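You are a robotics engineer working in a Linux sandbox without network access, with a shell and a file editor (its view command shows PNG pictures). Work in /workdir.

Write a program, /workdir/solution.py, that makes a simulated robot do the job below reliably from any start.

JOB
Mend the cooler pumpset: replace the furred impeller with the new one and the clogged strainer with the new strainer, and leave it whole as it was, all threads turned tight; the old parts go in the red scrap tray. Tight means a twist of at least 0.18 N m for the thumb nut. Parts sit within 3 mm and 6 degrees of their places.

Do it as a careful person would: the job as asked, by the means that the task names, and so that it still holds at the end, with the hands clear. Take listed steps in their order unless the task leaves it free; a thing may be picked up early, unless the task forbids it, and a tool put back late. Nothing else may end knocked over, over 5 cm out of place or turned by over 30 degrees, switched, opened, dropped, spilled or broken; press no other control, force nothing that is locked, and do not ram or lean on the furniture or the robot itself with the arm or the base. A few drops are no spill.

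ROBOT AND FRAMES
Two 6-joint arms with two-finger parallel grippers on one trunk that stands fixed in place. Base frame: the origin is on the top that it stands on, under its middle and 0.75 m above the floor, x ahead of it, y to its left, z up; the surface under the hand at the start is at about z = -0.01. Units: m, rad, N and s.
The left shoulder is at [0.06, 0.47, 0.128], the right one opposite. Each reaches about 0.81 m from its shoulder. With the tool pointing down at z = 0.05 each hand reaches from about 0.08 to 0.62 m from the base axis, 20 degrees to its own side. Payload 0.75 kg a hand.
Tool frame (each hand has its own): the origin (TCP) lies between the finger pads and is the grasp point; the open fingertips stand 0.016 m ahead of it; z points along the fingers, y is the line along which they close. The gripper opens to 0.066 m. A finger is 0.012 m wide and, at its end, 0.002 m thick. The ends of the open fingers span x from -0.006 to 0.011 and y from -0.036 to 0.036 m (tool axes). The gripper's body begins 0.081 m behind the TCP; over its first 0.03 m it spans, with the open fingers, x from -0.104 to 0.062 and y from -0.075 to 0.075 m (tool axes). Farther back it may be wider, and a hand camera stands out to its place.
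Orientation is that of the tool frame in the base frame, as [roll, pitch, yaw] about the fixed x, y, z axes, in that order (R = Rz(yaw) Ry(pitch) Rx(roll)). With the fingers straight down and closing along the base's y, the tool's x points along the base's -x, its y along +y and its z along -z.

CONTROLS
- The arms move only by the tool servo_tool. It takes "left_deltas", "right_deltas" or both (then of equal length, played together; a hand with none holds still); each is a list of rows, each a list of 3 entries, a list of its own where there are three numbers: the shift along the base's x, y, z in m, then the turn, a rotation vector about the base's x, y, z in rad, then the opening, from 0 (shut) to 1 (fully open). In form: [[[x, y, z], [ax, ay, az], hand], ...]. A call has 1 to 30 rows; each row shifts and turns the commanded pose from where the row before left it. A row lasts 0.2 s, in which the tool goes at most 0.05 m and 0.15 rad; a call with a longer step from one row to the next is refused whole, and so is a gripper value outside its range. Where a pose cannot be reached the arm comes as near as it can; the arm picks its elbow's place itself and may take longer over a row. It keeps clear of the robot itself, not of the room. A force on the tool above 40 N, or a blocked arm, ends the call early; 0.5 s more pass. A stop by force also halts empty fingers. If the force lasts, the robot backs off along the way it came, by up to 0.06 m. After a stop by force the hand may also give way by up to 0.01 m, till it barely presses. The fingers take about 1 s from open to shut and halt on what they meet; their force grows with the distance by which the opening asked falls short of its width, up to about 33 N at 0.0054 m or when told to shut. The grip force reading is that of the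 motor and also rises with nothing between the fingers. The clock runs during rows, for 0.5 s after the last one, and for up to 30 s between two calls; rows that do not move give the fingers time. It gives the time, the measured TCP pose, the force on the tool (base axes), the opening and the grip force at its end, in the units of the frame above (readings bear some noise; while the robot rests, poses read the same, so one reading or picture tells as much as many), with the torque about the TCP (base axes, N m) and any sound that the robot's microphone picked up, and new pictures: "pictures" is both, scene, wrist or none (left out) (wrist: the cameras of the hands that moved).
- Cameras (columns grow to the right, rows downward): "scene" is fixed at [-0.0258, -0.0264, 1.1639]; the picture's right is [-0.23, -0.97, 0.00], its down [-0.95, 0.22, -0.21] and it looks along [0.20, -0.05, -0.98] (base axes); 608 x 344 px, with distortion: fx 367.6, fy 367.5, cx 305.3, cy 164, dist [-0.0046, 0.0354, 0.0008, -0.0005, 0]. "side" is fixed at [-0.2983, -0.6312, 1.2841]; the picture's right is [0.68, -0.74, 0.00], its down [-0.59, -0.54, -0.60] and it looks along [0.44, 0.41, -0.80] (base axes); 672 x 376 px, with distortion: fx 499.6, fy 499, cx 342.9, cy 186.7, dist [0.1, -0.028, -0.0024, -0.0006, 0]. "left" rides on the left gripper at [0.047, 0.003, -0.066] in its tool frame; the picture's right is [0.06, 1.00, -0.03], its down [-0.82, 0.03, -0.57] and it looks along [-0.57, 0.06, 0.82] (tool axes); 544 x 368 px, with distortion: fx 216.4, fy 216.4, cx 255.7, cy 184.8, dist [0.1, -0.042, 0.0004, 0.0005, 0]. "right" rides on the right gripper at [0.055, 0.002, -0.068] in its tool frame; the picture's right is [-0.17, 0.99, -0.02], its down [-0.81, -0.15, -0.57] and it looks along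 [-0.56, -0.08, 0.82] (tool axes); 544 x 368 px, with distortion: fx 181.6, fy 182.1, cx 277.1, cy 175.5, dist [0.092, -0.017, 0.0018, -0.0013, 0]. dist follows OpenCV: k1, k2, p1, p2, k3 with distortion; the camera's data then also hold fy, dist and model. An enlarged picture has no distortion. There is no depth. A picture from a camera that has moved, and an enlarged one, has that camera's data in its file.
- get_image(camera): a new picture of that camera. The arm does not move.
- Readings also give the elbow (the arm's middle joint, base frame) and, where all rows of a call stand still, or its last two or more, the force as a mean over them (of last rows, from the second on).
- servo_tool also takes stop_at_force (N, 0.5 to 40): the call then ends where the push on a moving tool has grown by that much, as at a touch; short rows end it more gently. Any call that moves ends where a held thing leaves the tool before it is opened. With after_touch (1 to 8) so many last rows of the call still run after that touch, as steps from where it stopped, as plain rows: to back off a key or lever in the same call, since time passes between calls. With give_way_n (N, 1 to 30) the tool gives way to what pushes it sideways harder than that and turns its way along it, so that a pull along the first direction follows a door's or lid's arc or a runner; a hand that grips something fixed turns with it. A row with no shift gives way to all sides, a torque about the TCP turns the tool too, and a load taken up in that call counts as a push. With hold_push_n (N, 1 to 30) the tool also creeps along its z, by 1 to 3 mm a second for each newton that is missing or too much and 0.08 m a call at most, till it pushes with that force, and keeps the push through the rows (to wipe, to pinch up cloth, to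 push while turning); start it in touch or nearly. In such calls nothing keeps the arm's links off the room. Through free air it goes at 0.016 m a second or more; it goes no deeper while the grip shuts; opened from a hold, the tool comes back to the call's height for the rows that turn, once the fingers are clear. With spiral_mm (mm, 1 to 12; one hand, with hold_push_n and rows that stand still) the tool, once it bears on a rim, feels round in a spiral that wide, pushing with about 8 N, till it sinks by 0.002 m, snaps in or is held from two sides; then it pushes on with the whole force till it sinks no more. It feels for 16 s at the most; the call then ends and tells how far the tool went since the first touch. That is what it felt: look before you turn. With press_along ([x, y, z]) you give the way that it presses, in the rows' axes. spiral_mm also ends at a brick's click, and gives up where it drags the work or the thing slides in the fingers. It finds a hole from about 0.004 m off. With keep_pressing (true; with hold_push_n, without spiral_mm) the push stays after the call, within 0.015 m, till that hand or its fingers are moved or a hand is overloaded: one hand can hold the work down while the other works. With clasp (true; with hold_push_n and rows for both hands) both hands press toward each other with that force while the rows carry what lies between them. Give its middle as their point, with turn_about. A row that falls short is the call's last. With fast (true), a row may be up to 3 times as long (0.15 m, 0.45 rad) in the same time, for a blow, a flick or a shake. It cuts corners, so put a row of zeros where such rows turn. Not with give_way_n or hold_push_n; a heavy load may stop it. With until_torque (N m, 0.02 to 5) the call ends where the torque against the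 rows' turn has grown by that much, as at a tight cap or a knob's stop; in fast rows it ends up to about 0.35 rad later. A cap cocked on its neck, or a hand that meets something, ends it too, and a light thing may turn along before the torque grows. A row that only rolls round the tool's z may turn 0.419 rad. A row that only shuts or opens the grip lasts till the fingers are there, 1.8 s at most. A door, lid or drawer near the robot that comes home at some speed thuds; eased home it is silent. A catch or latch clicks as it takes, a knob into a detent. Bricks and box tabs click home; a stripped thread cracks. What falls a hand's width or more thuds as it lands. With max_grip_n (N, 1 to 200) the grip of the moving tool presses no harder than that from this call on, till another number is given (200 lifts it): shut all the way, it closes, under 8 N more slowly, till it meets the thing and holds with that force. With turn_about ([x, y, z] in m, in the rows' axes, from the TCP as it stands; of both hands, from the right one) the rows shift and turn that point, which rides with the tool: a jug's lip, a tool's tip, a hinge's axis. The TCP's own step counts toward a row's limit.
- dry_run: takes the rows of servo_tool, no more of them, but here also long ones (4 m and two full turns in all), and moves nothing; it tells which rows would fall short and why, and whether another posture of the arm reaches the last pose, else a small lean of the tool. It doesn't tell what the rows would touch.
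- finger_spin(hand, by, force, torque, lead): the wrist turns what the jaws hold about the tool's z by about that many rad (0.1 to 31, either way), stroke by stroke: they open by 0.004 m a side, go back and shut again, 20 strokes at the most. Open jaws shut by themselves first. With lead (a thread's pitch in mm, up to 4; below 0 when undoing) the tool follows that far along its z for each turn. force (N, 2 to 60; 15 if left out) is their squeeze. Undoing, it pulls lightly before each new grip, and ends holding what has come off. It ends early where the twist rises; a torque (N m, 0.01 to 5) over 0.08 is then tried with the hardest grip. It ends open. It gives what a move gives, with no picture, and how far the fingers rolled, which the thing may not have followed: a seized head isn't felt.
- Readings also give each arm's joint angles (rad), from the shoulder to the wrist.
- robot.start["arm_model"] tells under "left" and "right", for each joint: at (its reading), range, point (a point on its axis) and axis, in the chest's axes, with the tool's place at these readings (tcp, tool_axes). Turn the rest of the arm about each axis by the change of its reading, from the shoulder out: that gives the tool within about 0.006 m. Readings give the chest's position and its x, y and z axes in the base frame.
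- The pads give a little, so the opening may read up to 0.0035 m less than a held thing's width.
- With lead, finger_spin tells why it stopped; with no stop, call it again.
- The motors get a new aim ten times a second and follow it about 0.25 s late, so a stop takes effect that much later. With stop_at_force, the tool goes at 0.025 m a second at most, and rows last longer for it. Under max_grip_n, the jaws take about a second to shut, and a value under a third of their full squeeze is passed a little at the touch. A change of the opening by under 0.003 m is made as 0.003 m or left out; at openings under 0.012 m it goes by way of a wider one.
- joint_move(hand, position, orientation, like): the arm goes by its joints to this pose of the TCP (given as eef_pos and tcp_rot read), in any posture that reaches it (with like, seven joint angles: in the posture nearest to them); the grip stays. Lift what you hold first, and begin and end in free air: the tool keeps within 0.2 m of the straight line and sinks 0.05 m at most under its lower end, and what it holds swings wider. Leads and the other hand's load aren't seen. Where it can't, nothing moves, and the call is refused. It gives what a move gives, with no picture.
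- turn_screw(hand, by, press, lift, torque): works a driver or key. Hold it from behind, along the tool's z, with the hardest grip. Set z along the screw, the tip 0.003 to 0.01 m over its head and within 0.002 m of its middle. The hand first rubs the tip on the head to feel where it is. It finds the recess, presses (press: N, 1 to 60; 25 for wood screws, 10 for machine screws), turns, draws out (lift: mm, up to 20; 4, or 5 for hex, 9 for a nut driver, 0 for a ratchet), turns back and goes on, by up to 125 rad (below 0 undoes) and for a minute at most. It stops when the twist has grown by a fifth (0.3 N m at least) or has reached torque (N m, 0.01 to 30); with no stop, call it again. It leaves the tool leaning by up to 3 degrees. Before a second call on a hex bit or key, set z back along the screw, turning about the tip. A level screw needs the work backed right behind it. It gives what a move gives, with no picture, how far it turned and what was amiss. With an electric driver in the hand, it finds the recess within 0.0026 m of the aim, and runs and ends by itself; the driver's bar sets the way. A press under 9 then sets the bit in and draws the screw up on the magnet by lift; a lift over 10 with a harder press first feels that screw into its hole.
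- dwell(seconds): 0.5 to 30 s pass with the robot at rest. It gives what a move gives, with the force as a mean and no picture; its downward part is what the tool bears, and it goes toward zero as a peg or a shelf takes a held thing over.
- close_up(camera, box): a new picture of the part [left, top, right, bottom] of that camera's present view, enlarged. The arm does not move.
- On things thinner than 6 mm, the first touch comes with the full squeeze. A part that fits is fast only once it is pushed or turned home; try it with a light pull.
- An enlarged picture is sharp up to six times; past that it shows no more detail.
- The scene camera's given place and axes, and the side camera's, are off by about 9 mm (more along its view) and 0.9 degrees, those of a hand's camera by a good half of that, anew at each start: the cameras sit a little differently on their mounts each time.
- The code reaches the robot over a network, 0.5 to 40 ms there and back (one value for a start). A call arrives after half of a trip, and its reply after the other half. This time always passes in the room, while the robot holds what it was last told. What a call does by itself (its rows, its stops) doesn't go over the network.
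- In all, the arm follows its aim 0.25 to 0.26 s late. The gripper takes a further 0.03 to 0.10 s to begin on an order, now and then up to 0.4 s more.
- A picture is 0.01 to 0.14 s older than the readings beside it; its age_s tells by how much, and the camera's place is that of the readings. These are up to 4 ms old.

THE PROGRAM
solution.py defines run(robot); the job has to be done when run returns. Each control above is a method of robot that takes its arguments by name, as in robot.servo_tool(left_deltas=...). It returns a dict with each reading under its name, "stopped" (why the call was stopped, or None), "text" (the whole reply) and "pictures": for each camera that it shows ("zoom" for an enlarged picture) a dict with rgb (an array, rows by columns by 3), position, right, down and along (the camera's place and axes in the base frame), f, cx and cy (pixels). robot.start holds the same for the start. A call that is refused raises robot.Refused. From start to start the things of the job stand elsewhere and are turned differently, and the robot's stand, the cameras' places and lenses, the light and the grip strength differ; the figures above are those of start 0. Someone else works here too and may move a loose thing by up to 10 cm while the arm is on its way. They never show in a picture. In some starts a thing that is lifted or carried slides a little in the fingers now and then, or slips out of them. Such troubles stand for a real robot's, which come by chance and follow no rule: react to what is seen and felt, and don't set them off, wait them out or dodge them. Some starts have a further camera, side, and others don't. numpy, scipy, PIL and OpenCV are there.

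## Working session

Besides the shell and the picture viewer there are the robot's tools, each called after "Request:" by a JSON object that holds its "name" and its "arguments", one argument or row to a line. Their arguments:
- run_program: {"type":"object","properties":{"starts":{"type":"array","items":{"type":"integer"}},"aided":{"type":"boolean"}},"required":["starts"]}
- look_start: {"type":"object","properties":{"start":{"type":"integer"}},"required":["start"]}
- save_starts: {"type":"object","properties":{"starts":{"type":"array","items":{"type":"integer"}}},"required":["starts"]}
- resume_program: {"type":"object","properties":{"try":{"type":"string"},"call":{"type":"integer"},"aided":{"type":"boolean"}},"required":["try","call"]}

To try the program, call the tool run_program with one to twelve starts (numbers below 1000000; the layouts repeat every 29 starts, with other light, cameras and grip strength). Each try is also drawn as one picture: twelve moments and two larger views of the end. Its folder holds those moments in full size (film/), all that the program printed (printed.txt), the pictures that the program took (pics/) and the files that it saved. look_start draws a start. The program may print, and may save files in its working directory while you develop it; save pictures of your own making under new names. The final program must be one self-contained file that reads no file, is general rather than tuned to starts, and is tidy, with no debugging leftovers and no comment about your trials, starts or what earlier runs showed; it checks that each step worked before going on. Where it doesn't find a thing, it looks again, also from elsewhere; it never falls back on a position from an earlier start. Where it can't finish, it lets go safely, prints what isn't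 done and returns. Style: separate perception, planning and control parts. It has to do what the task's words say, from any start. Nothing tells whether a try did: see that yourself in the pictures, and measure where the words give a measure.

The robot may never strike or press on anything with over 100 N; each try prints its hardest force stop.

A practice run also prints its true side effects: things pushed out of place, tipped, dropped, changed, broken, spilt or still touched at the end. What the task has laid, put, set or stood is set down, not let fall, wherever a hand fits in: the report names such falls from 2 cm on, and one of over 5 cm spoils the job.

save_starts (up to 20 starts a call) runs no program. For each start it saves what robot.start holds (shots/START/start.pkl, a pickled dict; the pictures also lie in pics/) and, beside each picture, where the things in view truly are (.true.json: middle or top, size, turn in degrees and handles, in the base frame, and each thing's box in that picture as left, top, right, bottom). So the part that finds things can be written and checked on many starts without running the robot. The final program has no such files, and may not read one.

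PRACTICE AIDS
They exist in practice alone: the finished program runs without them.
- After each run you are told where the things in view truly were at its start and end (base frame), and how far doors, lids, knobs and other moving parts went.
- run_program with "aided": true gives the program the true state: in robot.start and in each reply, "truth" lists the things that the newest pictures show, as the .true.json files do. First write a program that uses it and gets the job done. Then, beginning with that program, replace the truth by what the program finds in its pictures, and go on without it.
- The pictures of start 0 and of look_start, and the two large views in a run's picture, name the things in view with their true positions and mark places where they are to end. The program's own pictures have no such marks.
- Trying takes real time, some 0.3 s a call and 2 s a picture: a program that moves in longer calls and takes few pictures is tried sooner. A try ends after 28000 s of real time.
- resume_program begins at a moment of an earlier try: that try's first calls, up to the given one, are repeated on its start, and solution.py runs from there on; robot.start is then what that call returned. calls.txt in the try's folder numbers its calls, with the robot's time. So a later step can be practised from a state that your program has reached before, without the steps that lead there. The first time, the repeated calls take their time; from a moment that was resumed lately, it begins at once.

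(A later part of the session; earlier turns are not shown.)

```bash
cd /workdir && cat src/f_plan.py
```

```text
# ======================================================================================
# Planning: reach, clearance, grasps, places and routes
# ======================================================================================

class Kinematics:
    """An arm's joints: swing, lean, elbow bend, forearm roll, wrist pitch and tool roll."""

    def __init__(self, start, side):
        model, joints = start["arm_model"][side], [0, 1, 3, 4, 5, 6]
        points = np.array(list(model["point"]) + [model["tcp"]]) + start["chest position"]
        self.shoulder = points[1]
        self.upper, self.fore, self.hand = (length(points[b] - points[a]) for a, b in ((1, 3), (3, 5), (5, 7)))
        self.span = 0.988 * (self.upper + self.fore)
        zero = np.array(model["at"])[joints] - self.solve(pose(points[7], np.transpose(model["tool_axes"])))
        self.limits = np.array(model["range"])[joints] - (zero * [0, 1, 1, 0, 1, 0])[:, None]

    def elbow(self, angles):
        return pose(self.shoulder) @ spin(angles[0]) @ pitch(angles[1]) @ up(self.upper) @ pitch(angles[2])

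    def forward(self, angles):
        wrist = spin(angles[3]) @ pitch(angles[4]) @ spin(angles[5])
        return self.elbow(angles) @ up(self.fore) @ wrist @ up(self.hand)

    def wrist(self, tool):
        """From the shoulder to the wrist."""
        return tool[:3, 3] - self.hand * tool[:3, 2] - self.shoulder

    def solve(self, tool):
        x, y, z = self.wrist(tool)
        cosine = (x * x + y * y + z * z - self.upper ** 2 - self.fore ** 2) / (2 * self.upper * self.fore)
        bend = np.arccos(np.clip(cosine, -1, 1))
        lean = np.arctan2(np.hypot(x, y), z) - np.arctan2(np.sin(bend), self.upper / self.fore + np.cos(bend))
        arm = [np.arctan2(y, x), lean, bend]
        turn = self.elbow(arm)[:3, :3].T @ tool[:3, :3]
        return np.r_[arm, np.arctan2(turn[1, 2], turn[0, 2]), tilt_of(turn), np.arctan2(turn[2, 1], -turn[2, 0])]

    def jacobian(self, angles, point=(0, 0, 0)):
        here = self.forward(angles) @ pose(point)
        return np.array([gap(here, self.forward(angles + step) @ pose(point)) for step in 1e-5 * np.eye(6)]).T / 1e-5

    def spare(self, tool):
        """How much farther (m) the arm could reach; below zero if a joint is near its end."""
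        angles = self.solve(tool)
        room = np.minimum(angles - self.limits[:, 0], self.limits[:, 1] - angles)
        if room.min() < 0.11 or room[5] < 0.3 or angles[4] < 0.5:
            return -1.0
        return self.span - length(self.wrist(tool))

    def eased(self, tool):
        """The pose, leaning outward just as far as the arm needs to reach it."""
        outward = tool[:3, 3] - self.shoulder
        step = np.array([0, 0, 0, outward[1], -outward[0], 0]) * 0.005 / length(outward[:2])
        for _ in range(200):
            if length(self.wrist(tool)) < self.span and self.solve(tool)[4] < self.limits[4, 1] - 0.1:
                break
            tool = nudged(tool, step)
        return tool

    def between(self, start, end, shares):
        """Poses along a straight line, turning the way round that the wrist allows."""
        (lean_a, yaw_a), (lean_b, yaw_b) = lean_and_yaw(start), lean_and_yaw(end)
        change = self.solve(end) - self.solve(start)
        turn = change[0] - change[5] + wrap(yaw_b - yaw_a - change[0] + change[5])
        return [self.eased(pose(start[:3, 3] + share * (end[:3, 3] - start[:3, 3]),
                                rot(lean_a + share * (lean_b - lean_a))) @ spin(yaw_a + share * turn) @ DOWN)
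                for share in shares]


def lean_and_yaw(tool):
    axis = np.array([tool[1, 2], -tool[0, 2], 0])
    lean = axis * np.arctan2(length(axis), -tool[2, 2]) / max(length(axis), 1e-9)
    return lean, yaw_of(pose(axes=rot(-lean)) @ tool @ DOWN)


def hand_points(width):
    """Points (m) on the fingers, opened so wide, and on the gripper's body and camera."""
    rims = [(-2, 9, 3, 16), (-8, 12, 10, 0), (-16, 17, 22, -25), (-25, 20, 37, -50)]
    fingers = [(x, side * (width / MM / 2 + thickness), z)
               for back, front, thickness, z in rims for x in (back, front) for side in (-1, 0, 1)]
    body = [(x, y, z) for x in (-104, -76, -48, -20, 8, 35, 62) for y in range(-75, 76, 25) for z in (-81, -125)]
    camera = [(x, y, z) for x, z in ((45, -52), (80, -72), (95, -100)) for y in (-25, 25)]
    return np.array(fingers) * MM, np.array(body + camera) * MM


class Obstacles:
    """Distances from a hand to whatever stands on the table, from a map of its heights."""

    LEVEL = 0.006

    def __init__(self, heights, width=0.066):
        self.fingers, self.body = hand_points(width)
        flat = np.array([np.minimum(depth_in(heights <= z), 0.06) for z in np.arange(0, 0.38, self.LEVEL)])
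        self.field = flat.copy()
        for rise in range(1, 10):
            self.field[rise:] = np.minimum(self.field[rise:], np.hypot(flat[:-rise], (rise - 0.5) * self.LEVEL))

    def distance(self, points):
        levels = np.clip(np.round((points[:, 2] - TABLE) / self.LEVEL).astype(int), 0, len(self.field) - 1)
        return float(self.field[(levels,) + cell_of(points)].min())

    def clearance(self, model, tool, fingers=True, load=None):
        """The room round an arm; its fingers, being better placed than the rest, need less."""
        wrist, elbow = model.shoulder + model.wrist(tool), model.elbow(model.solve(tool))[:3, 3]
        links = np.vstack([np.linspace(elbow, wrist, 9), np.linspace(wrist, apply(tool, [0, 0, -0.125]), 4)])
        body = apply(tool, self.body)
        room = [self.distance(body), body[:, 2].min() - TABLE, 2 * (self.distance(links) - 0.035)]
        if fingers:
            room.append(2.5 * self.distance(apply(tool, self.fingers)))
        if load is not None:
            room.append(1.5 * self.distance(apply(tool, load)))
        return min(room)


def grasp_of(part, yaw, slant=0.0):
    """The tool's pose in a part's frame, with the pads on its gripping cylinder."""
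    pad = np.array([0.0 if part.kind is NUT and not slant else 0.0025, 0, 0.008])
    height = part.kind.shoulder * part.unit + 0.012 + 0.004 * min(np.cos(slant), 0)
    return spin(yaw) @ up(height) @ pitch(slant) @ DOWN @ pose(-pad)


class Place(NamedTuple):
    frame: np.ndarray
    where: str          # "pump", "table" or "tray"
    cost: float = 0.0


class Carry(NamedTuple):
    cost: float
    hand: object
    grasp: np.ndarray
    target: Place


def pose_cost(hand, place, grasp, obstacles):
    """How awkward it is to hold a part at a place; infinite if it can't be done."""
    tool = place.frame @ grasp
    slant = tilt_of(tool @ DOWN) / DEG
    if slant > 52 or abs(tool[2, 1]) > 0.14:
        return np.inf
    spare = min(hand.model.spare(hand.expect(tool)), hand.model.spare(hand.expect(up(0.025) @ tool)))
    if spare < 0:
        return np.inf
    room = obstacles.clearance(hand.model, tool, fingers=place.where == "table")
    if room < 0.004:
        return np.inf
    faults = [(slant / 10) ** 2 if place.where == "pump" else slant / 21,
              max(0.04 - room, 0) / 0.009, max(0.02 - spare, 0) / 0.012]
    return place.cost + np.square(faults).sum()


def plan_delivery(hand, part, grasp, targets, obstacles, cost=0.0, best=Carry(np.inf, None, None, None)):
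    """The best target for a part that is held in this way, unless a better plan is known."""
    for target in targets:
        total = cost + 0.1 * abs(yaw_of(target.frame @ grasp @ DOWN))
        if target.where == "pump":
            askew = (target.frame @ grasp)[:3, 1] @ targets[0].frame[:3, 0]
            total += askew ** 2 * (4 if part.kind.ears else 1)
        if total + target.cost < best.cost:
            total += pose_cost(hand, target, grasp, obstacles)
            best = Carry(total, hand, grasp, target) if total < best.cost else best
    return best


def plan_carry(hands, part, source, targets, obstacles):
    """The best hand, grasp and target for taking a part from one place to another."""
    best = Carry(np.inf, None, None, None)
    for slant in np.r_[0, np.outer([6, 12, 24, 36, 45, 63, 81, 99, 117], [-1, 1]).ravel(), 180] * DEG:
        for hand in hands:
            for yaw in np.arange(24) * 15 * DEG:
                grasp = grasp_of(part, yaw, slant)
                cost = pose_cost(hand, source, grasp, obstacles)
                if cost < best.cost:
                    best = plan_delivery(hand, part, grasp, targets, obstacles, cost, best)
    return best


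def turned(places, count=8):
    """The places, each in several turns."""
    return [place._replace(frame=place.frame @ spin(2 * np.pi * k / count)) for place in places for k in range(count)]


def plan_relay(hands, part, source, targets, stops, obstacles, toll):
    """The next carry toward the targets: straight there or, at a toll, to a stop where a better grasp is had."""
    def onward(stop, tilt, tilt_on_arrival):
        resting = Place(stop.frame @ part.posture(tilt), "table", stop.cost + toll)
        cost = plan_carry(hands, part, resting, targets, obstacles).cost
        return Place(stop.frame @ part.posture(tilt_on_arrival), "table", cost)

    carry, tilt = plan_carry(hands, part, source, targets, obstacles), part.resting(source.frame)[1]
    if carry.cost > toll:
        targets = targets + turned([onward(stop, 0, 0) for stop in stops])
        carry = plan_carry(hands, part, source, targets, obstacles)
    if tilt and carry.cost > 2 * toll:
        targets = targets + turned([onward(stop, part.kind.tilts[1], min(tilt, 135)) for stop in turned(stops)], 12)
        carry = plan_carry(hands, part, source, targets, obstacles)
    return carry


def parking_places(free, part, near, hands, count=6):
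    """Places on the bare table, close to a point and away from the trunk, that all these hands reach."""
    room = depth_in(free & (GRID[..., 0] > -0.04)) - max(part.extent, 0.03)
    cost = np.where(room > 0.012, (np.maximum(0.05 - room, 0) / 0.015) ** 2, np.inf) + distance_from(near) / 0.1
    cost += (np.maximum(0.18 - distance_from([0, 0]), 0) / 0.015) ** 2
    for hand in hands:
        radius = distance_from(hand.model.shoulder - hand.shift)
        cost += (np.maximum(np.abs(radius - 0.39) - 0.11, 0) / 0.03) ** 2
    places = []
    while len(places) < count and np.isfinite(cost.min()):
        cell = np.unravel_index(cost.argmin(), cost.shape)
        places.append(Place(pose([*GRID[cell], TABLE]), "table", cost[cell]))
        cost[distance_from(GRID[cell]) < 0.05] = np.inf
    return places


def tray_room(tray, part, frame, others):
    """The least gap from a part to the tray's walls and to other discs, all in the tray's frame."""
    gaps = []
    for middle, radius in part.discs(frame):
        gaps.append((tray.size / 2 - 0.008 - np.abs(middle[:2])).min() - radius)
        gaps += [length((middle - other)[:2]) - radius - size for other, size in others]
    return min(gaps)


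def tray_places(tray, part, others):
    """Places in the tray; a part with ears lies aslant and leaves a corner free."""
    frames = []
    for x, y in ((1, 1), (1, -1), (-1, 1), (-1, -1)):
        if part.kind.ears:
            middle = pose([*(tray.size * [-0.08 * x, -0.07 * y]), 0.004])
            frames += [middle @ spin((x * y * 52 + turn) * DEG) for turn in (0, 180)]
        else:
            middles = [pose([*((tray.size / 2 - 0.008 - part.extent - margin * MM) * [x, y]), 0.004])
                       for margin in range(6, 30, 2)]
            middle = max(middles, key=lambda frame: tray_room(tray, part, frame, others))
            frames += [middle @ spin(turn * DEG) for turn in range(0, 360, 45)]
    return [Place(tray.frame @ frame, "tray", max(0.015 - tray_room(tray, part, frame, others), 0) / 0.002)
            for frame in frames]


def viewpoint(model, place):
    """A pose at a place, or as near as the arm gets upright, with the camera looking outward."""
    outward = (place - model.shoulder) * [1, 1, 0]
    short = max(length(outward) - 0.51, 0.02)
    return pose(place - short * outward / length(outward)) @ spin(np.arctan2(outward[1], outward[0])) @ DOWN


def lookouts(hand, obstacles):
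    """Poses from which a hand's camera overlooks the table."""
    shoulder = hand.model.shoulder
    for radius, swing in ((0.40, 40), (0.32, 75), (0.46, 62), (0.46, 20), (0.28, 10)):
        place = apply(pose(shoulder) @ spin(-np.sign(shoulder[1]) * swing * DEG), [radius, 0, 0.27 - shoulder[2]])
        for roll in (-2.3, -0.8, 0.8, 2.3):
            tool = pose(place) @ DOWN
            tool = tool @ spin(roll - hand.model.solve(tool)[5])
            if obstacles.clearance(hand.model, tool) > 0.04:
                yield tool


def plan_route(model, start, end, obstacles, load):
    """Poses to pass between two others: up, across as low as is safe, if need be by a detour, and down."""
    options, lowest = [], max(start[2, 3], end[2, 3])
    for height in np.arange(lowest, max(lowest, 0.30) + 0.01, 0.02):
        first, last = (up(height - frame[2, 3]) @ frame for frame in (start, end))
        detour = pose([0, np.copysign(0.08, model.shoulder[1]), 0]) @ model.between(first, last, [0.5])[0]
        stations = [pose(first[:3, 3], last[:3, :3]), pose(last[:3, 3], first[:3, :3]), detour]
        routes = [[first, last]] + [[first, station, last] for station in stations
                                    if height > 0.24 and abs(model.solve(station)[5]) < 2.8]
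        for route in routes:
            room = np.array([obstacles.clearance(model, tool, load=load) for a, b in zip(route, route[1:])
                             for tool in model.between(a, b, np.linspace(0.04, 0.96, 16))])
            if room.min() > 0.035:
                return route + [end]
            options.append((np.sum(np.maximum(0.04 - room, 0) ** 4) * (1 + 3 * height), room.min(), route + [end]))
    _, room, route = min(options, key=lambda option: option[0])
    if room <= 0:
        raise Trouble("there is no clear way for the arm")
    return route
```

```bash
cd /workdir && cat src/g_arm.py
```

```text
# ======================================================================================
# Control: one arm with its hand and camera
# ======================================================================================

class Dropped(Trouble):
    """A part has left the fingers."""


def tolerance(across, height, tilt, turn):
    """Tolerances in mm and degrees as a vector."""
    return np.array([across * MM, across * MM, height * MM, tilt * DEG, tilt * DEG, turn * DEG])


class Arm:
    """Moves a soft arm, whose joints stand still until their command has taken up a slack."""

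    JITTER = np.array([0.0006, 0.002, 0.0012, 0.001, 0.0012, 0.002])
    IDLE_TORQUE = np.array([0, 0.6, 0.4, 0, 0, 0])
    GIVE = np.array([0.005, 0.0076, 0.004, 0.022, 0.011, 0.07])   # rad per N m

    def __init__(self, robot, side):
        self.robot, self.side = robot, side
        self.model = Kinematics(robot.start, side)
        self.opening = 1.0
        self.held = None
        self._read(robot.start)
        self.command = self.model.solve(up(0.005) @ pose(self.tool[:3, 3], self.tool[:3, :3].round()))
        self.wound = np.zeros(6)   # how much of its slack each joint has taken up
        self.doubt = 0.0           # in the commanded turn, which a stop resets

    def _read(self, reply):
        turn = Rotation.from_euler("xyz", reply[self.side + "_tcp_rot"]).as_matrix()
        self.tool = pose(reply[self.side + "_eef_pos"], turn)
        self.angles = self.model.solve(self.tool)
        reach = length(self.model.wrist(self.tool)[:2])
        self.slack = np.array([0.0025, 0.005 + 0.033 * reach, 0.0065, 0.002, 0.003, 0.0045])
        self.width = reply[self.side + "_gripper_width"]
        self.force = np.array(reply[self.side + "_force"])
        wrench = np.r_[self.force, reply[self.side + "_moment"]]
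        self.effort = self.IDLE_TORQUE - wrench @ self.model.jacobian(self.angles, (0, 0, -self.model.hand))

    def _sag(self, angles):
        """What the command has to add to the angles to bear the arm's weight."""
        reach = length(self.model.wrist(self.model.forward(angles))[:2])
        return np.array([0, 0.004 - 0.058 * reach, -0.006, 0, 0, 0])

    def _reckon(self, shift_share, turn_share):
        """Draw the reckoned command toward the one that the readings point to."""
        reckoned = self.model.forward(self.command)
        way = gap(reckoned, self.model.forward(self.angles + self.wound + self._sag(self.angles)))
        self.command = self.model.solve(nudged(reckoned, way * np.repeat([shift_share, turn_share], 3)))

    def _rows(self, commands, turn_pace):
        rows = []
        for before, after in zip(commands, commands[1:]):
            way = gap(self.model.forward(before), self.model.forward(after))
            turn = max(length(way[3:]), abs(after[5] - before[5]))
            count = 1 + int(max(length(way[:3]) / 0.046, turn / turn_pace))
            poses = [self.model.forward(angles) for angles in np.linspace(before, after, count + 1)]
            rows += [gap(a, b) for a, b in zip(poses, poses[1:])]
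        return rows

    def send(self, aims, rest=1, free=True, turn_pace=0.14, **options):
        """Lead the joints through these aims (angles plus slack); says whether the arm was stopped."""
        drift = self.command - self.angles - self.wound - self._sag(self.angles)
        commands = [self.command] + [aim + self._sag(aim) + drift * np.exp(-4 * length((aim - self.angles)[:3]) ** 2)
                                     for aim in aims]
        last_aim = aims[-1] if aims else self.angles + self.wound
        rows = [[row[:3].tolist(), row[3:].tolist(), self.opening]
                for row in self._rows(commands, turn_pace) + [np.zeros(6)] * rest]
        stopped = False
        while rows and not stopped:
            reply = self.robot.servo_tool(**{self.side + "_deltas": rows[:30]}, **options)
            stopped, rows = bool(reply["stopped"]) or "out of reach" in reply["text"], rows[30:]
            self._read(reply)
        self.command, self.wound, felt = commands[-1], last_aim - self.angles, self.effort * self.GIVE
        if stopped:
            self.wound, self.doubt = felt, 1.0
            self._reckon(1.0, 1.0)
        elif free and (np.abs(felt / self.slack)[1:3] > 2.4).any():
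            stopped = True
        elif free:
            self.wound, self.doubt = np.clip(felt, -self.slack, self.slack), self.doubt / (1 + self.doubt)
            self._reckon(max(self.doubt, 0.08), self.doubt)
        if self.held and self.width < 0.004:
            part, self.held = self.held, None
            raise Dropped(f"the {part.name} slipped from the fingers")
        return stopped

    def roll(self, angle, pace=0.4, **options):
        """Turn the wrist alone to this angle."""
        aim = np.r_[self.angles[:5] + self.wound[:5] * bool(self.held), angle]
        first = np.r_[aim[:5], self.angles[5] + self.wound[5]]
        return self.send([aim] if self.held else [first, aim], free=not self.held, turn_pace=pace, **options)

    def glide(self, *targets, pace=0.03):
        """Go straight from pose to pose, at so many metres a row."""
        angles, wound, start, aims = self.angles, self.wound, self.tool, []
        for target in targets:
            way, roll = gap(start, target), abs(self.model.solve(target)[5] - angles[5])
            count = 1 + int(max(length(way[:3]) / pace, length(way[3:]) / 0.11, roll / 0.125))
            for start in self.model.between(start, target, np.arange(1, count + 1) / count):
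                following = self.model.solve(start)
                angles, wound = following, np.clip(wound + 4 * (following - angles), -self.slack, self.slack)
                aims.append(angles + wound)
        if self.send(aims):
            raise Trouble(f"the {self.side} arm was stopped on its way")

    def error(self, target, point=(0, 0, 0)):
        return gap(self.tool @ pose(point), target @ pose(point))

    def inch(self, target, limits, point):
        """One small step toward a pose, by those joints that gain more than their jitter costs."""
        error = self.error(target, point) / limits
        slopes = self.model.jacobian(self.angles, point) / limits[:, None]
        best, best_cost = None, np.inf
        for choice in range(1, 64):
            used = (choice >> np.arange(6)) & 1 == 1
            step = np.zeros(6)
            normal = slopes[:, used].T @ slopes[:, used] + np.eye(used.sum()) / 0.1 ** 2
            step[used] = np.linalg.solve(normal, slopes[:, used].T @ error)
            wound = np.where(used, np.sign(step) * self.slack, self.wound)
            jitter = used * (self.JITTER + 0.08 * np.abs(wound - self.wound))
            cost = ((slopes @ step - error) ** 2).sum() + ((slopes * jitter) ** 2).sum()
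            if cost < best_cost:
                best, best_cost = step * min(1, 0.04 / max(np.abs(step).max(), 1e-9)) + wound, cost
        if self.send([self.angles + best]):
            raise Trouble(f"the {self.side} hand met something")

    def settle(self, target, limits, point=(0, 0, 0), tries=6):
        """Bring the read pose within limits of the target, at a point that rides on the tool."""
        target = self.model.eased(target)
        way = gap(self.tool, target)
        if length(way[:3]) > 0.008 or length(way[3:]) > 0.04:
            self.glide(target, pace=0.015)
        for _ in range(tries):
            if np.abs(self.error(target, point) / limits).max() < 1:
                break
            self.inch(target, limits, point)

    def feed(self, goal, lag, point=(0, 0, 0), step=0.002, steer=False, push=30.0):
        """Step up or down to a pose till the tool is there, trails by lag or pushes too hard.

        Returns the way that is left."""
        error = self.error(goal, point)
        sign = np.sign(error[2])
        left = ahead = abs(error[2])
        trim, most, free_force = np.zeros(6), tolerance(4, 0, 1.5, 1.5), None
        while left > step / 3 and left - ahead < lag:
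            ahead -= step
            target = nudged(up(-sign * ahead) @ goal @ pose(point), trim) @ pose(np.negative(point))
            angles = self.model.solve(self.model.eased(target))
            rates = np.linalg.lstsq(self.model.jacobian(angles), sign * np.eye(6)[2], rcond=1e-3)[0]
            stopped = self.send([angles + np.clip(0.02 * rates, -self.slack, self.slack)], free=False)
            error = self.error(goal, point)
            left = sign * error[2]
            trim = np.clip(trim + 0.5 * steer * error, -most, most)
            free_force = self.force[2] if free_force is None or left - ahead < 0.0008 else free_force
            if stopped or (left - ahead > 0.0018 and sign * (free_force - self.force[2]) > push):
                break
        return left

    def heave(self, way, most=35.0):
        """Go up or down against a tight fit, easing off any sideways force. Returns the way that is left."""
        start, sign, done, push = self.tool, np.sign(way), 0.0, 0.0
        for _ in range(24):
            share = np.clip((most + 3 - push) / 24, 0.25, 1)
            slopes = self.model.jacobian(self.angles, (0, 0, -self.model.hand))[:3]
            wound = np.clip(self.wound, -self.slack, self.slack)
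            wound[1:3] = (self.wound + self.GIVE * (np.r_[0.7 * self.force[:2], 2 * share * sign] @ slopes))[1:3]
            target = self.model.eased(up(sign * (done + 0.002 * share)) @ start)
            stopped = self.send([self.model.solve(target) + wound], rest=2, free=False)
            done, push = sign * (self.tool[2, 3] - start[2, 3]), -sign * self.force[2]
            if stopped or done > abs(way) - 0.0007 or push > most:
                break
        return abs(way) - done

    def shove(self, force):
        """Push sideways, by the arm's swing, with up to this force; says whether the tool came free."""
        start, place = self.angles + 0.5 * self.wound, self.tool[:3, 3]
        torque = force * length((place - self.model.shoulder)[:2])
        for swing in np.arange(1, 14) * 0.012 * np.sign(force):
            stopped = self.send([start + swing * np.array([1, 0, 0, 0, 0, 0.5])], rest=2, free=False)
            if length((self.tool[:3, 3] - place)[:2]) > 0.012:
                self.relax()
                return True
            if stopped or self.effort[0] / torque > 1:
                break
        self.send([start], rest=2, free=False)
        return False

    def relax(self):
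        """Take the strain off the joints where they stand."""
        self.send([self.angles], free=False)

    def grip(self, width, force=200):
        self.opening = float(np.clip(width / 0.066, 0, 1))
        self.held = self.held if width == 0 else None
        self.send([], rest=3, free=False, max_grip_n=force)


class Hand(Arm):
    """An arm with its camera. What it sees lies a little shifted and tilted against the table's map."""

    def __init__(self, robot, side):
        super().__init__(robot, side)
        self.picture = robot.start["pictures"][side]
        self.mount = inverse(self.tool) @ camera_pose(self.picture)
        self.rest = pose([0.29, 0.52 * np.sign(self.model.shoulder[1]), 0.28]) @ DOWN
        self.shift, self.droop = np.zeros(3), np.eye(3)
        self.pump = None   # the pump's frame as this hand sees it
        self.hold = None   # the held part's frame in the tool's

    def _swing(self, place):
        return rot([0, 0, np.arctan2(*(place - self.model.shoulder)[1::-1])])

    def register(self, seen, mapped):
        """Learn shift and tilt from one frame that is known both ways."""
        swing = self._swing(seen[:3, 3])
        self.shift, self.droop = seen[:3, 3] - mapped[:3, 3], swing.T @ seen[:3, :3] @ mapped[:3, :3].T @ swing

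    def _tilt(self, place):
        return self._swing(place) @ self.droop @ self._swing(place).T

    def expect(self, frame):
        """A frame of the map as this hand will see it from close by."""
        return pose(frame[:3, 3] + self.shift, self._tilt(frame[:3, 3]) @ frame[:3, :3])

    def mapped(self, frame):
        """A frame that this hand sees now, in the map."""
        place = self.tool[:3, 3]
        return pose(place - self.shift, self._tilt(place).T) @ pose(-place) @ frame

    def _masked(self, view):
        for side in (-1, 1):
            outline = view.project(apply(self.tool, finger_points(side, self.width, FINGER_OUTLINE) * MM))
            cv2.fillPoly(view.free, [outline.round().astype(np.int32)], 0)
            cv2.polylines(view.free, [outline.round().astype(np.int32)], True, 0, 9)
        return view

    def _close_up(self, points, margin):
        camera = self.tool @ self.mount
        reply = self.robot.close_up(camera=self.side, box=zoom_box(self.picture, camera, points, margin))
        return View(reply["pictures"]["zoom"], camera)

    def view(self, points, margin=0.006):
        return self._masked(self._close_up(points, margin))

    def map_view(self, points, margin=0.0):
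        """A view in the map's frame."""
        to_map = self.mapped(np.eye(4))
        view = self.view(apply(inverse(to_map), points), margin)
        view.camera = to_map @ view.camera
        if self.held:
            view.obstacles = [(self.held.shape, to_map @ self.tool @ self.hold)]
        return view

    def overview(self):
        return [self.map_view([self.mapped(self.tool)[:3, 3]], 1.0)]

    def calibrate(self):
        """Find where the camera sits from the outline of the fingers; says whether that worked."""
        shape = finger_shape(self.width)
        view = self._close_up(apply(self.tool, shape.samples[:, :3] * MM), 0.004)
        guesses = [pose(view.camera[:3, 2] * depth * MM) @ self.tool for depth in range(-12, 13, 3)]
        fit = search(view, shape, guesses, 0.016, (0.005,) * 6, keep=14)
        if fit.support > 0.65:
            self.mount = inverse(fit.frame) @ view.camera
        return fit.support > 0.65
```

```bash
cd /workdir && sed -n 1,300p src/h_job.py
```

```text
# ======================================================================================
# Control: what a hand does with a part
# ======================================================================================

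END_OF_ROLL = 2.7
SNUG, FIRM, TIGHT = 0.17, 0.28, 0.36   # twists as the wrist reads them, friction included
SEATED = 1.8


class Worker:
    """One hand at work on the bench."""

    def __init__(self, hand, bench):
        self.hand, self.bench = hand, bench
        self.vantages = cycle([(0.06, 0.0), (0.10, 1.2), (0.10, -1.2)])   # heights and rolls for a first look

    # ---- moving about

    def travel(self, target, without=None):
        hand = self.hand
        load = apply(hand.hold, hand.held.bounds) if hand.held else None
        obstacles = Obstacles(self.bench.heights(without or hand.held))
        hand.glide(*plan_route(hand.model, hand.tool, target, obstacles, load))

    def stand_back(self):
        if length(self.hand.error(self.hand.rest)[:3]) > 0.03:
            self.travel(self.hand.rest)

    def withdraw(self):
        """Get clear after a mishap; what is loose in the fingers stays in them."""
        hand = self.hand
        hand.relax()
        if hand.held is None or hand.held.mounted:
            hand.grip(hand.width + 0.008 * (hand.opening == 0))
        if hand.tool[2, 3] < hand.rest[2, 3] - 0.05:
            hand.glide(up(0.04) @ hand.tool, pace=0.008)

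    def prepare(self):
        hand = self.hand
        hand.glide(up(max(0.0, 0.3 - hand.tool[2, 3])) @ hand.tool, hand.rest)
        hand.grip(0.04)
        for turn in (0.0, 0.8, -0.8, 1.6, -1.6, 2.4):
            hand.roll(turn)
            if hand.calibrate():
                return
        raise Trouble(f"the {hand.side} camera does not show its fingers")

    # ---- looking

    def watch_pump(self, part=None, frame=None, reach=0.0):
        """Find the pump anew, and return the view, which also shows a part that is at this frame."""
        hand, stack = self.hand, self.bench.stack(part)
        points = apply(hand.pump, corners(32, 60, 0, 25) * self.bench.scale * MM)
        view = hand.view(np.vstack([points, apply(frame, part.bounds)]) if part else points, reach / 2)
        view.obstacles = [(part.shape, frame)] if part else []
        fit = refine(view, stack, hand.pump, 5, spread=(0.005,) * 3 + (0.02,) * 3)
        if reach or fit.support < 0.5:
            fit = max(fit, find_near(view, stack, hand.pump, max(reach, 0.012)), key=Fit.score)
        if fit.score() < 0.45 and reach < 0.05:
            return self.watch_pump(part, frame, 0.05)
        if fit.score() < 0.35:
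            raise Trouble("the pump is not where it should be")
        hand.pump = fit.frame
        view.obstacles = [(stack, hand.pump), (casing_shade(self.bench.scale), hand.pump)]
        return view

    def meet_pump(self):
        """Find the pump with this hand's camera."""
        hand, bench = self.hand, self.bench
        hand.pump, (height, roll) = bench.pump, next(self.vantages)
        hand.grip(0.066)
        self.travel(viewpoint(hand.model, apply(hand.pump, [0, 0, 0.06 * bench.scale + height])) @ spin(roll))
        self.watch_pump(reach=0.07)
        hand.glide(viewpoint(hand.model, apply(hand.pump, [0, 0, 0.06 * bench.scale + 0.04])))
        self.watch_pump(reach=0.015)

    def gauge_scale(self):
        """The pump's true scale, from two views with the camera on opposite sides."""
        hand, eyes, rays = self.hand, [], []
        for roll in (-1.4, 1.4):
            hand.roll(roll)
            eyes.append(self.watch_pump(reach=0.012).camera[:3, 3])
            rays.append(hand.pump[:3, 3] - eyes[-1])
        base, spread = eyes[1] - eyes[0], rays[0] - rays[1]
        return self.bench.scale * np.clip(base @ spread / (spread @ spread), 0.96, 1.04)

    def watch_mounted(self, part, rises=(0.0,), reach=0.0):
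        """Measure how high a part sits on the pump."""
        hand = self.hand
        view = self.watch_pump(part, hand.pump @ part.seat(part.rise + rises[-1]), reach)
        spread = (0.001, 0.001, 0.005, 0.04, 0.04, 0.1)
        fit = max((refine(view, part.shape, hand.pump @ part.seat(part.rise + rise), 6, spread=spread)
                   for rise in rises), key=Fit.score)
        if fit.support < 0.4:
            raise Trouble(f"the {part.name} is not seen on the pump")
        part.rise = offset(hand.pump @ part.seat(), fit.frame)[2] / part.unit
        return fit.frame

    def watch_held(self, view=None):
        """Measure how the part lies in the fingers."""
        hand, part = self.hand, self.hand.held
        frame = hand.tool @ hand.hold
        view = view or hand.view(apply(frame, part.bounds))
        spread = (0.003, 0.003, 0.003, 0.04, 0.04, 0.04)
        fit = refine(view, part.shape, frame, 6, spread=spread)
        if fit.support < 0.55 or length(gap(frame, fit.frame)[:3]) > 0.002:
            guesses = [hand.tool @ up(depth * MM) @ pitch(tilt * DEG) @ hand.hold
                       for depth in (-4, 0, 4, 8) for tilt in range(-18, 19, 6)]
            fit = max(fit, search(view, part.shape, guesses, 0.008, spread), key=Fit.score)
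        if fit.support < 0.35:
            raise Trouble(f"the {part.name} is not seen in the fingers")
        hand.hold = inverse(hand.tool) @ fit.frame

    def watch_over_pump(self, reach=0.0):
        """Measure how high the held part is above its seat, and return the view."""
        hand, part = self.hand, self.hand.held
        view = self.watch_pump(part, hand.tool @ hand.hold, reach)
        self.watch_held(view)
        part.rise = offset(hand.pump @ part.seat(), hand.tool @ hand.hold)[2] / part.unit
        return view

    def cover_stays(self):
        """Whether the light cover, not the dark casing, shows below the strainer that is being lifted."""
        hand, strainer, cover = self.hand, self.hand.held, self.bench.parts["cover"]
        view = self.watch_over_pump()
        frame, outline = hand.tool @ hand.hold, cover.shape.samples[:, :3] * [1, 1, 0] * cover.unit
        view.obstacles = []
        basket = view.brightness(apply(frame @ up(STRAINER.height * cover.unit), 0.3 * outline))
        view.obstacles = [(strainer.shape, frame), (cover.shape, frame @ inverse(strainer.seat()))]
        return view.brightness(apply(hand.pump @ up(0.003), outline)) > 0.65 * basket

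    def watch_loose(self, part, frame, reach):
        """Measure where a part rests on the table."""
        view, to_map = self.hand.view(apply(frame, part.bounds), reach), self.hand.mapped(np.eye(4))
        view.obstacles = [(self.bench.stack(), inverse(to_map) @ self.bench.pump)]
        ground, tilt = part.resting(to_map @ frame)
        ground = inverse(to_map) @ ground
        prior = frame if tilt else pose(frame[:3, 3], ground[:3, :3])
        fit = refine(view, part.shape, frame, 6, prior, LYING if tilt % 180 else UPRIGHT)
        if fit.support < 0.6:
            grounds = [up(height * MM) @ ground for height in (-9, 0, 9)]
            fit = max(fit, find_resting(view, part, grounds, reach), key=Fit.score)
        if fit.score() < 0.4:
            raise Trouble(f"the {part.name} is not where it was")
        part.frame = to_map @ fit.frame
        return fit.frame

    # ---- taking

    def open_for(self, part):
        self.hand.grip(part.kind.grip * part.unit + (0.009 if part.kind is NUT and part.mounted else 0.014))

    def close_on(self, part, frame, force=200):
        hand = self.hand
        hand.relax()
        hand.grip(0, force)
        if abs(hand.width + 0.001 - part.kind.grip * part.unit) > 0.004:
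            raise Trouble(f"the fingers missed the {part.name}")
        hand.held, hand.hold = part, inverse(hand.tool) @ frame

    def pick_up(self, part, grasp):
        hand = self.hand
        frame = hand.expect(part.frame)
        self.open_for(part)
        self.travel(up(0.065) @ frame @ grasp, part)
        seen = self.watch_loose(part, frame, 0.03)
        if length(gap(frame, seen)[:3]) > 0.03 or length(gap(frame, seen)[3:]) > 0.3:
            raise Trouble(f"the {part.name} has been moved")
        hand.settle(up(0.026) @ seen @ grasp, tolerance(1.5, 3, 1.5, 2), tries=3)
        seen = self.watch_loose(part, seen, 0.008)
        hand.settle(seen @ grasp, tolerance(1, 1.2, 1, 2))
        self.close_on(part, seen)
        hand.glide(up(0.02) @ hand.tool, pace=0.01)
        part.frame = None
        self.watch_held()

    def go_over(self, part, grasp):
        """Bring the open fingers to just above a part on the pump."""
        hand = self.hand
        self.open_for(part)
        self.travel(up(0.045) @ hand.pump @ part.seat(part.rise) @ grasp, part)
        self.watch_mounted(part, (3.0, 0.0), 0.015)
        hand.settle(up(0.025) @ hand.pump @ part.seat(part.rise) @ grasp, tolerance(1.5, 3, 1.5, 2), tries=3)
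        frame = self.watch_mounted(part)
        hand.settle(up(0.023) @ frame @ grasp, tolerance(1.8, 6, 2, 3), tries=3)
        return frame

    def take_off(self, part, grasp):
        hand = self.hand
        frame = self.go_over(part, grasp)
        hand.settle(frame @ grasp, tolerance(0.9, 1.2, 1, 2))
        self.close_on(part, frame)
        if part.kind is STRAINER:
            self.part_from_cover(part)
        self.draw_off(part)

    def pull_up(self, way):
        hand = self.hand
        way = hand.feed(up(way) @ hand.tool, 0.005, step=0.003, push=8.0)
        for _ in range(4):
            way = hand.heave(way) if way > 0.002 else way
            if way < 0.002:
                return
            hand.relax()
        raise Trouble(f"the {hand.held.name} does not come off")

    def part_from_cover(self, strainer):
        """Slide the strainer off just above the studs, so that they hold back the cover if it clings."""
        hand = self.hand
        seated, rise = up(-strainer.rise * strainer.unit) @ hand.tool, 12.0
        self.pull_up(max(7 - strainer.rise, 0.1) * strainer.unit)
        hand.feed(up(rise * strainer.unit) @ seated, 0.007, step=0.001)
        for force in (30, -30) * 5:
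            rise = max(rise + 1.5, 16.5) if self.cover_stays() else rise + 0.5
            hand.feed(up(rise * strainer.unit) @ seated, 0.007, step=0.001)
            if hand.shove(force):
                return
        raise Trouble(f"the {strainer.name} does not part from the cover")

    def draw_off(self, part):
        hand = self.hand
        self.pull_up(max(part.kind.entry - part.kind.seat - part.rise, 0) * part.unit + 0.004)
        part.mounted = False
        hand.glide(up(0.012) @ hand.tool, pace=0.01)
        self.watch_held()

    # ---- putting down

    def let_go(self):
        hand = self.hand
        hand.relax()
        self.open_for(hand.held)
        hand.glide(up(0.032) @ hand.tool, pace=0.008)

    def set_down(self, place):
        hand, part, tray = self.hand, self.hand.held, self.bench.tray
        frame = place.frame
        if place.where == "tray":
            local = inverse(tray.frame) @ frame
            for height in (0.11, 0.07, 0.07, 0.07):
                self.travel(up(height) @ hand.expect(tray.frame @ local) @ inverse(hand.hold))
                if tray.follow(TopView(hand.overview(), TRAY_RIM)) < 0.012 and height < 0.1:
                    break
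            frame = tray.frame @ local
        self.travel(up(0.04) @ hand.expect(frame) @ inverse(hand.hold))
        self.watch_held()
        goal = hand.expect(frame) @ inverse(hand.hold)
        hand.glide(up(0.03) @ goal, up(0.016) @ goal, pace=0.01)
        if hand.feed(up(-0.016) @ goal, 0.005, push=4.0) < 0.001:
            raise Trouble(f"nothing bears the {part.name}")
        frame = hand.tool @ hand.hold
        part.frame = hand.mapped(frame)
        self.let_go()
        self.watch_loose(part, frame, 0.012)

    def fit_on(self, place):
        part = self.hand.held
        self.thread_on(part, inverse(self.bench.pump) @ place.frame)
        self.press_home(part)

    def thread_on(self, part, seat):
        """Start the held part on its shaft or studs."""
        hand, entry = self.hand, part.kind.entry - part.kind.seat

        def above(height, aside=(0, 0)):
            return hand.pump @ pose([*aside, entry * part.unit + height]) @ seat @ inverse(hand.hold)

        def watch_depth():
            self.watch_over_pump()
            return (entry - part.rise) * part.unit

        self.travel(above(0.028))
        self.watch_over_pump(0.015)
        limits = tolerance(0.6, 2.0, 1.2, 0.6 if part.kind.ears else 2.5)
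        for attempt in range(14):
            aside = 0.0003 * np.sqrt(max(attempt - 2, 0)) * np.array([np.cos(2.4 * attempt), np.sin(2.4 * attempt)])
            hand.glide(above(0.009), pace=0.008)
            self.watch_over_pump()
            hand.settle(above(0.004, aside), limits, hand.hold[:3, 3])
            self.watch_over_pump()
            hand.feed(above(-0.005, aside), 0.0035, hand.hold[:3, 3], steer=True, push=8.0)
            depth = watch_depth()
            if part.kind is IMPELLER and 0.001 < depth < 0.004:
                hand.heave(-0.006, most=26.0)
                depth = watch_depth()
            part.mounted = depth > (0.004 if part.kind is IMPELLER else 0.003)
            if part.mounted:
                return
            hand.relax()
            self.pull_up(0.006 + max(depth, 0))
            self.watch_over_pump()
        raise Trouble(f"the {part.name} does not go on")

    def press_home(self, part):
        """Push a part down its shaft or studs as far as it goes, and let go of it."""
        hand = self.hand
        hand.feed(up(-0.024) @ hand.tool, 0.005, push=6.0)
        self.watch_over_pump()
        for count, push in enumerate(part.kind.pushes):
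            if part.rise > SEATED - 0.4 or (part.kind is IMPELLER and not count):
```

```bash
cd /workdir && sed -n 300,600p src/h_job.py
```

```text
            if part.rise > SEATED - 0.4 or (part.kind is IMPELLER and not count):
                hand.heave(-part.rise * part.unit - 0.012, most=push)
                hand.relax()
                self.watch_over_pump()
        rise = part.rise
        self.let_go()
        self.watch_mounted(part, (-rise, 0.0))
        if 0 < part.rise - rise < 2.5:
            part.rise = rise

    # ---- threads

    def nut_grasp(self, nut, roll):
        """The grasp of a nut on the pump with the wrist at this angle."""
        grasp = grasp_of(nut, 0.0)
        return grasp @ spin(roll - self.hand.model.solve(self.hand.pump @ nut.seat(nut.rise) @ grasp)[5])

    def grip_nut(self, nut, roll, force):
        hand = self.hand
        self.open_for(nut)
        hand.roll(roll)
        frame = hand.pump @ nut.seat(nut.rise)
        hand.settle(frame @ self.nut_grasp(nut, roll), tolerance(0.8, 2, 1, 9), tries=4)
        self.close_on(nut, frame, force)

    def unscrew(self, nut):
        hand = self.hand
        self.go_over(nut, self.nut_grasp(nut, END_OF_ROLL))
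        for _ in range(16):
            self.grip_nut(nut, END_OF_ROLL, 200 if nut.rise < 0.6 else 16)
            start = hand.tool[2, 3]
            hand.roll(-END_OF_ROLL)
            nut.rise += 0.8 * THREAD_PITCH
            if nut.rise > 0.7 * THREAD_LENGTH:
                hand.feed(up(0.009) @ hand.tool, 0.005, step=0.003, push=8.0)
                if hand.tool[2, 3] > start + 0.004:
                    self.watch_over_pump()
                    if nut.rise > THREAD_LENGTH + 2.5:
                        hand.grip(0)
                        return self.draw_off(nut)
                hand.relax()
            self.watch_mounted(nut)
        raise Trouble(f"the {nut.name} does not come off its thread")

    def screw_down(self, nut):
        """Turn a nut down; says whether it came tight on its seat."""
        hand, tight = self.hand, False
        self.go_over(nut, self.nut_grasp(nut, -END_OF_ROLL))
        for _ in range(14):
            starting = nut.rise > 0.7 * THREAD_LENGTH
            self.grip_nut(nut, -END_OF_ROLL, 12 if starting else 200)
            if starting:
                hand.feed(up(-0.008) @ hand.tool, 0.0015, step=0.001)
            tight = self.wind(2 * END_OF_ROLL if nut.rise > 3.0 else 0.3)
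            nut.rise -= 0.5 * THREAD_PITCH
            self.watch_mounted(nut)
            if tight:
                break
        self.let_go()
        return tight and nut.rise < SEATED + 0.7

    def wind(self, stride):
        """Turn the held nut by one stroke, feeling its twist after each stride; says whether it is tight."""
        hand, firm = self.hand, 0
        while hand.command[5] < END_OF_ROLL - 0.1:
            aim = hand.angles[5] + hand.wound[5] + (0.06 if hand.effort[5] > SNUG else stride)
            if hand.roll(min(aim, END_OF_ROLL), rest=2):
                return False
            firm += hand.effort[5] > FIRM
            if firm > (1 if hand.effort[5] > TIGHT else 6):
                return True
        return False


# ======================================================================================
# The job
# ======================================================================================

class Job:
    def __init__(self, robot):
        self.mishaps = (Trouble, robot.Refused)
        self.bench = Bench(robot)
        self.hands = [Hand(robot, "left"), Hand(robot, "right")]
        self.workers = {hand: Worker(hand, self.bench) for hand in self.hands}

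    def steps(self):
        return [("look over the bench", self.look_over),
                ("take off the right nut", self.remove_nut, "right nut"),
                ("take off the left nut", self.remove_nut, "left nut"),
                ("scrap the clogged strainer", self.scrap, "clogged strainer"),
                ("take off the cover", self.move, "cover", "table"),
                ("scrap the furred impeller", self.scrap, "clogged strainer", "furred impeller"),
                ("fit the new impeller", self.move, "new impeller", "pump"),
                ("put the cover back", self.move, "cover", "pump"),
                ("fit the new strainer", self.move, "new strainer", "pump"),
                ("put the right nut on", self.move, "right nut", "pump"),
                ("turn the right nut tight", self.fasten_nut, "right nut"),
                ("put the left nut on", self.move, "left nut", "pump"),
                ("turn the left nut tight", self.fasten_nut, "left nut"),
                ("see that the old parts lie in the tray", self.scrap, "clogged strainer", "furred impeller")]

    def survey(self):
        for worker in self.workers.values():
            worker.stand_back()
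        self.bench.survey()

    def nearest_hand(self, frame):
        return min(self.hands, key=lambda hand: length(hand.model.wrist(hand.expect(frame) @ DOWN)))

    def find(self, name, spot):
        """Look for a thing from above and, failing that, with the hands' cameras."""
        if spot(self.bench.scene):
            return
        for hand in reversed(self.hands):
            found = False
            for tool in lookouts(hand, Obstacles(self.bench.heights())):
                self.workers[hand].travel(tool)
                found = spot(hand)
                if found:
                    break
            self.survey()
            if found or spot(self.bench.scene):
                return
        raise Trouble(f"the {name} is nowhere to be seen")

    def look_over(self):
        bench = self.bench
        for worker in self.workers.values():
            worker.prepare()
        bench.survey()
        self.find("pump", bench.spot_pump)
        first = self.nearest_hand(bench.pump)
        for hand in sorted(self.hands, key=lambda hand: hand is not first):
            worker = self.workers[hand]
            worker.meet_pump()
            if hand is first:
                bench.scale = worker.gauge_scale()
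                bench.parts = pumpset(bench.scale)
                worker.watch_pump(reach=0.012)
            worker.stand_back()
        shift = pose((np.mean([hand.pump[:3, 3] for hand in self.hands], axis=0) - bench.pump[:3, 3]) * [1, 1, 0])
        bench.scene.correction, bench.pump = shift @ bench.scene.correction, shift @ bench.pump
        bench.pump[2, 3] = TABLE + RIM_HEIGHT * MM * bench.scale
        for hand in self.hands:
            hand.register(hand.pump, bench.pump)
        bench.survey()
        self.find("scrap tray", bench.spot_tray)
        for part in bench.parts.values():
            if not part.mounted:
                self.find(part.name, lambda eye: bench.spot_part(eye, part))

    def places(self, part, where, hands):
        bench = self.bench
        if where == "pump":
            count = 1 if part.kind is COVER else part.kind.symmetry or 12
            return turned([Place(bench.pump @ part.seat(), "pump")], count)
        if where == "tray":
            others = [disc for other in bench.parts.values() if other is not part and bench.in_tray(other)
                      for disc in other.discs(inverse(bench.tray.frame) @ other.frame)]
            return tray_places(bench.tray, part, others)
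        return turned(self.parking(part, hands))

    def parking(self, part, hands):
        bench = self.bench
        free = bench.seen & (bench.heights() == 0) & (distance_from(bench.pump[:3, 3]) > 0.11)
        return parking_places(free, part, (bench.pump @ part.seat())[:3, 3], hands)

    def park(self, hand):
        """Put what a hand holds on the table, upright if its grasp allows."""
        part = hand.held
        targets = [Place(frame @ part.posture(tilt), where, cost + tilt)
                   for frame, where, cost in self.places(part, "table", [hand]) for tilt in part.kind.tilts]
        carry = plan_delivery(hand, part, inverse(hand.hold), targets, Obstacles(self.bench.heights(part)))
        if not carry.hand:
            raise Trouble(f"no place for the {part.name} is within reach")
        self.workers[hand].set_down(carry.target)

    def remove_nut(self, name):
        nut = self.bench.parts[name]
        if nut.mounted:
            self.survey()
            hand = self.nearest_hand(self.bench.pump @ nut.seat())
            self.workers[hand].unscrew(nut)
            self.park(hand)

    def fasten_nut(self, name):
        nut = self.bench.parts[name]
        self.move(name, "pump")
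        hand = self.nearest_hand(self.bench.pump @ nut.seat())
        for other in self.hands:
            if other is not hand:
                self.workers[other].stand_back()
        if not self.workers[hand].screw_down(nut):
            self.remove_nut(name)
            raise Trouble(f"the {name} did not run down its thread")

    def plan(self, part, where, toll):
        bench, (left, right) = self.bench, self.hands
        source = Place(bench.pump @ part.seat(part.rise), "pump") if part.mounted else Place(part.frame, "table")
        targets = self.places(part, where, [self.nearest_hand(source.frame)])
        stops = [stop for hands in ([left, right], [left], [right]) for stop in self.parking(part, hands)]
        obstacles = Obstacles(bench.heights(part), part.kind.grip * part.unit + 0.018)
        carry = plan_relay(self.hands, part, source, targets, stops, obstacles, toll)
        if not carry.hand:
            raise Trouble(f"the {part.name} is out of reach")
        return carry

    def is_at(self, part, where):
        if where == "pump":
            return part.mounted and (part.kind is NUT or part.rise < SEATED)
        return not part.mounted and (where == "table" or self.bench.in_tray(part))

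    def move(self, name, where):
        part = self.bench.parts[name]
        for toll in (10, 15, 30, 100, 100, 100):
            if where != "tray" and self.is_at(part, where):
                return
            self.survey()
            if not part.mounted:
                self.find(name, lambda eye: self.bench.spot_part(eye, part))
            if self.is_at(part, where):
                return
            carry = self.plan(part, where, toll)
            worker = self.workers[carry.hand]
            (worker.take_off if part.mounted else worker.pick_up)(part, carry.grasp)
            (worker.fit_on if carry.target.where == "pump" else worker.set_down)(carry.target)
        raise Trouble(f"the {name} can't be brought to the {where}")

    def scrap(self, *names):
        for name in names:
            self.move(name, "tray")

    def recover(self):
        """Empty the hands and stand back."""
        for hand, worker in self.workers.items():
            worker.withdraw()
            if hand.held:
                self.park(hand)
            worker.stand_back()

    def attempt(self, text, action, *arguments):
        """Do a step, trying again after a mishap; says whether it got done."""
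        for _ in range(6):
            try:
                action(*arguments)
                return True
            except self.mishaps as trouble:
                print(f"Trying to {text}: {trouble}.")
            for _ in range(3):
                try:
                    self.recover()
                    break
                except self.mishaps as trouble:
                    print(f"Trying to get clear: {trouble}.")
        return False


def run(robot):
    job = Job(robot)
    steps = job.steps()
    while steps and job.attempt(*steps[0]):
        steps.pop(0)
    print("Not done: " + "; ".join(step[0] for step in steps) + "." if steps else "The pumpset is mended.")
```

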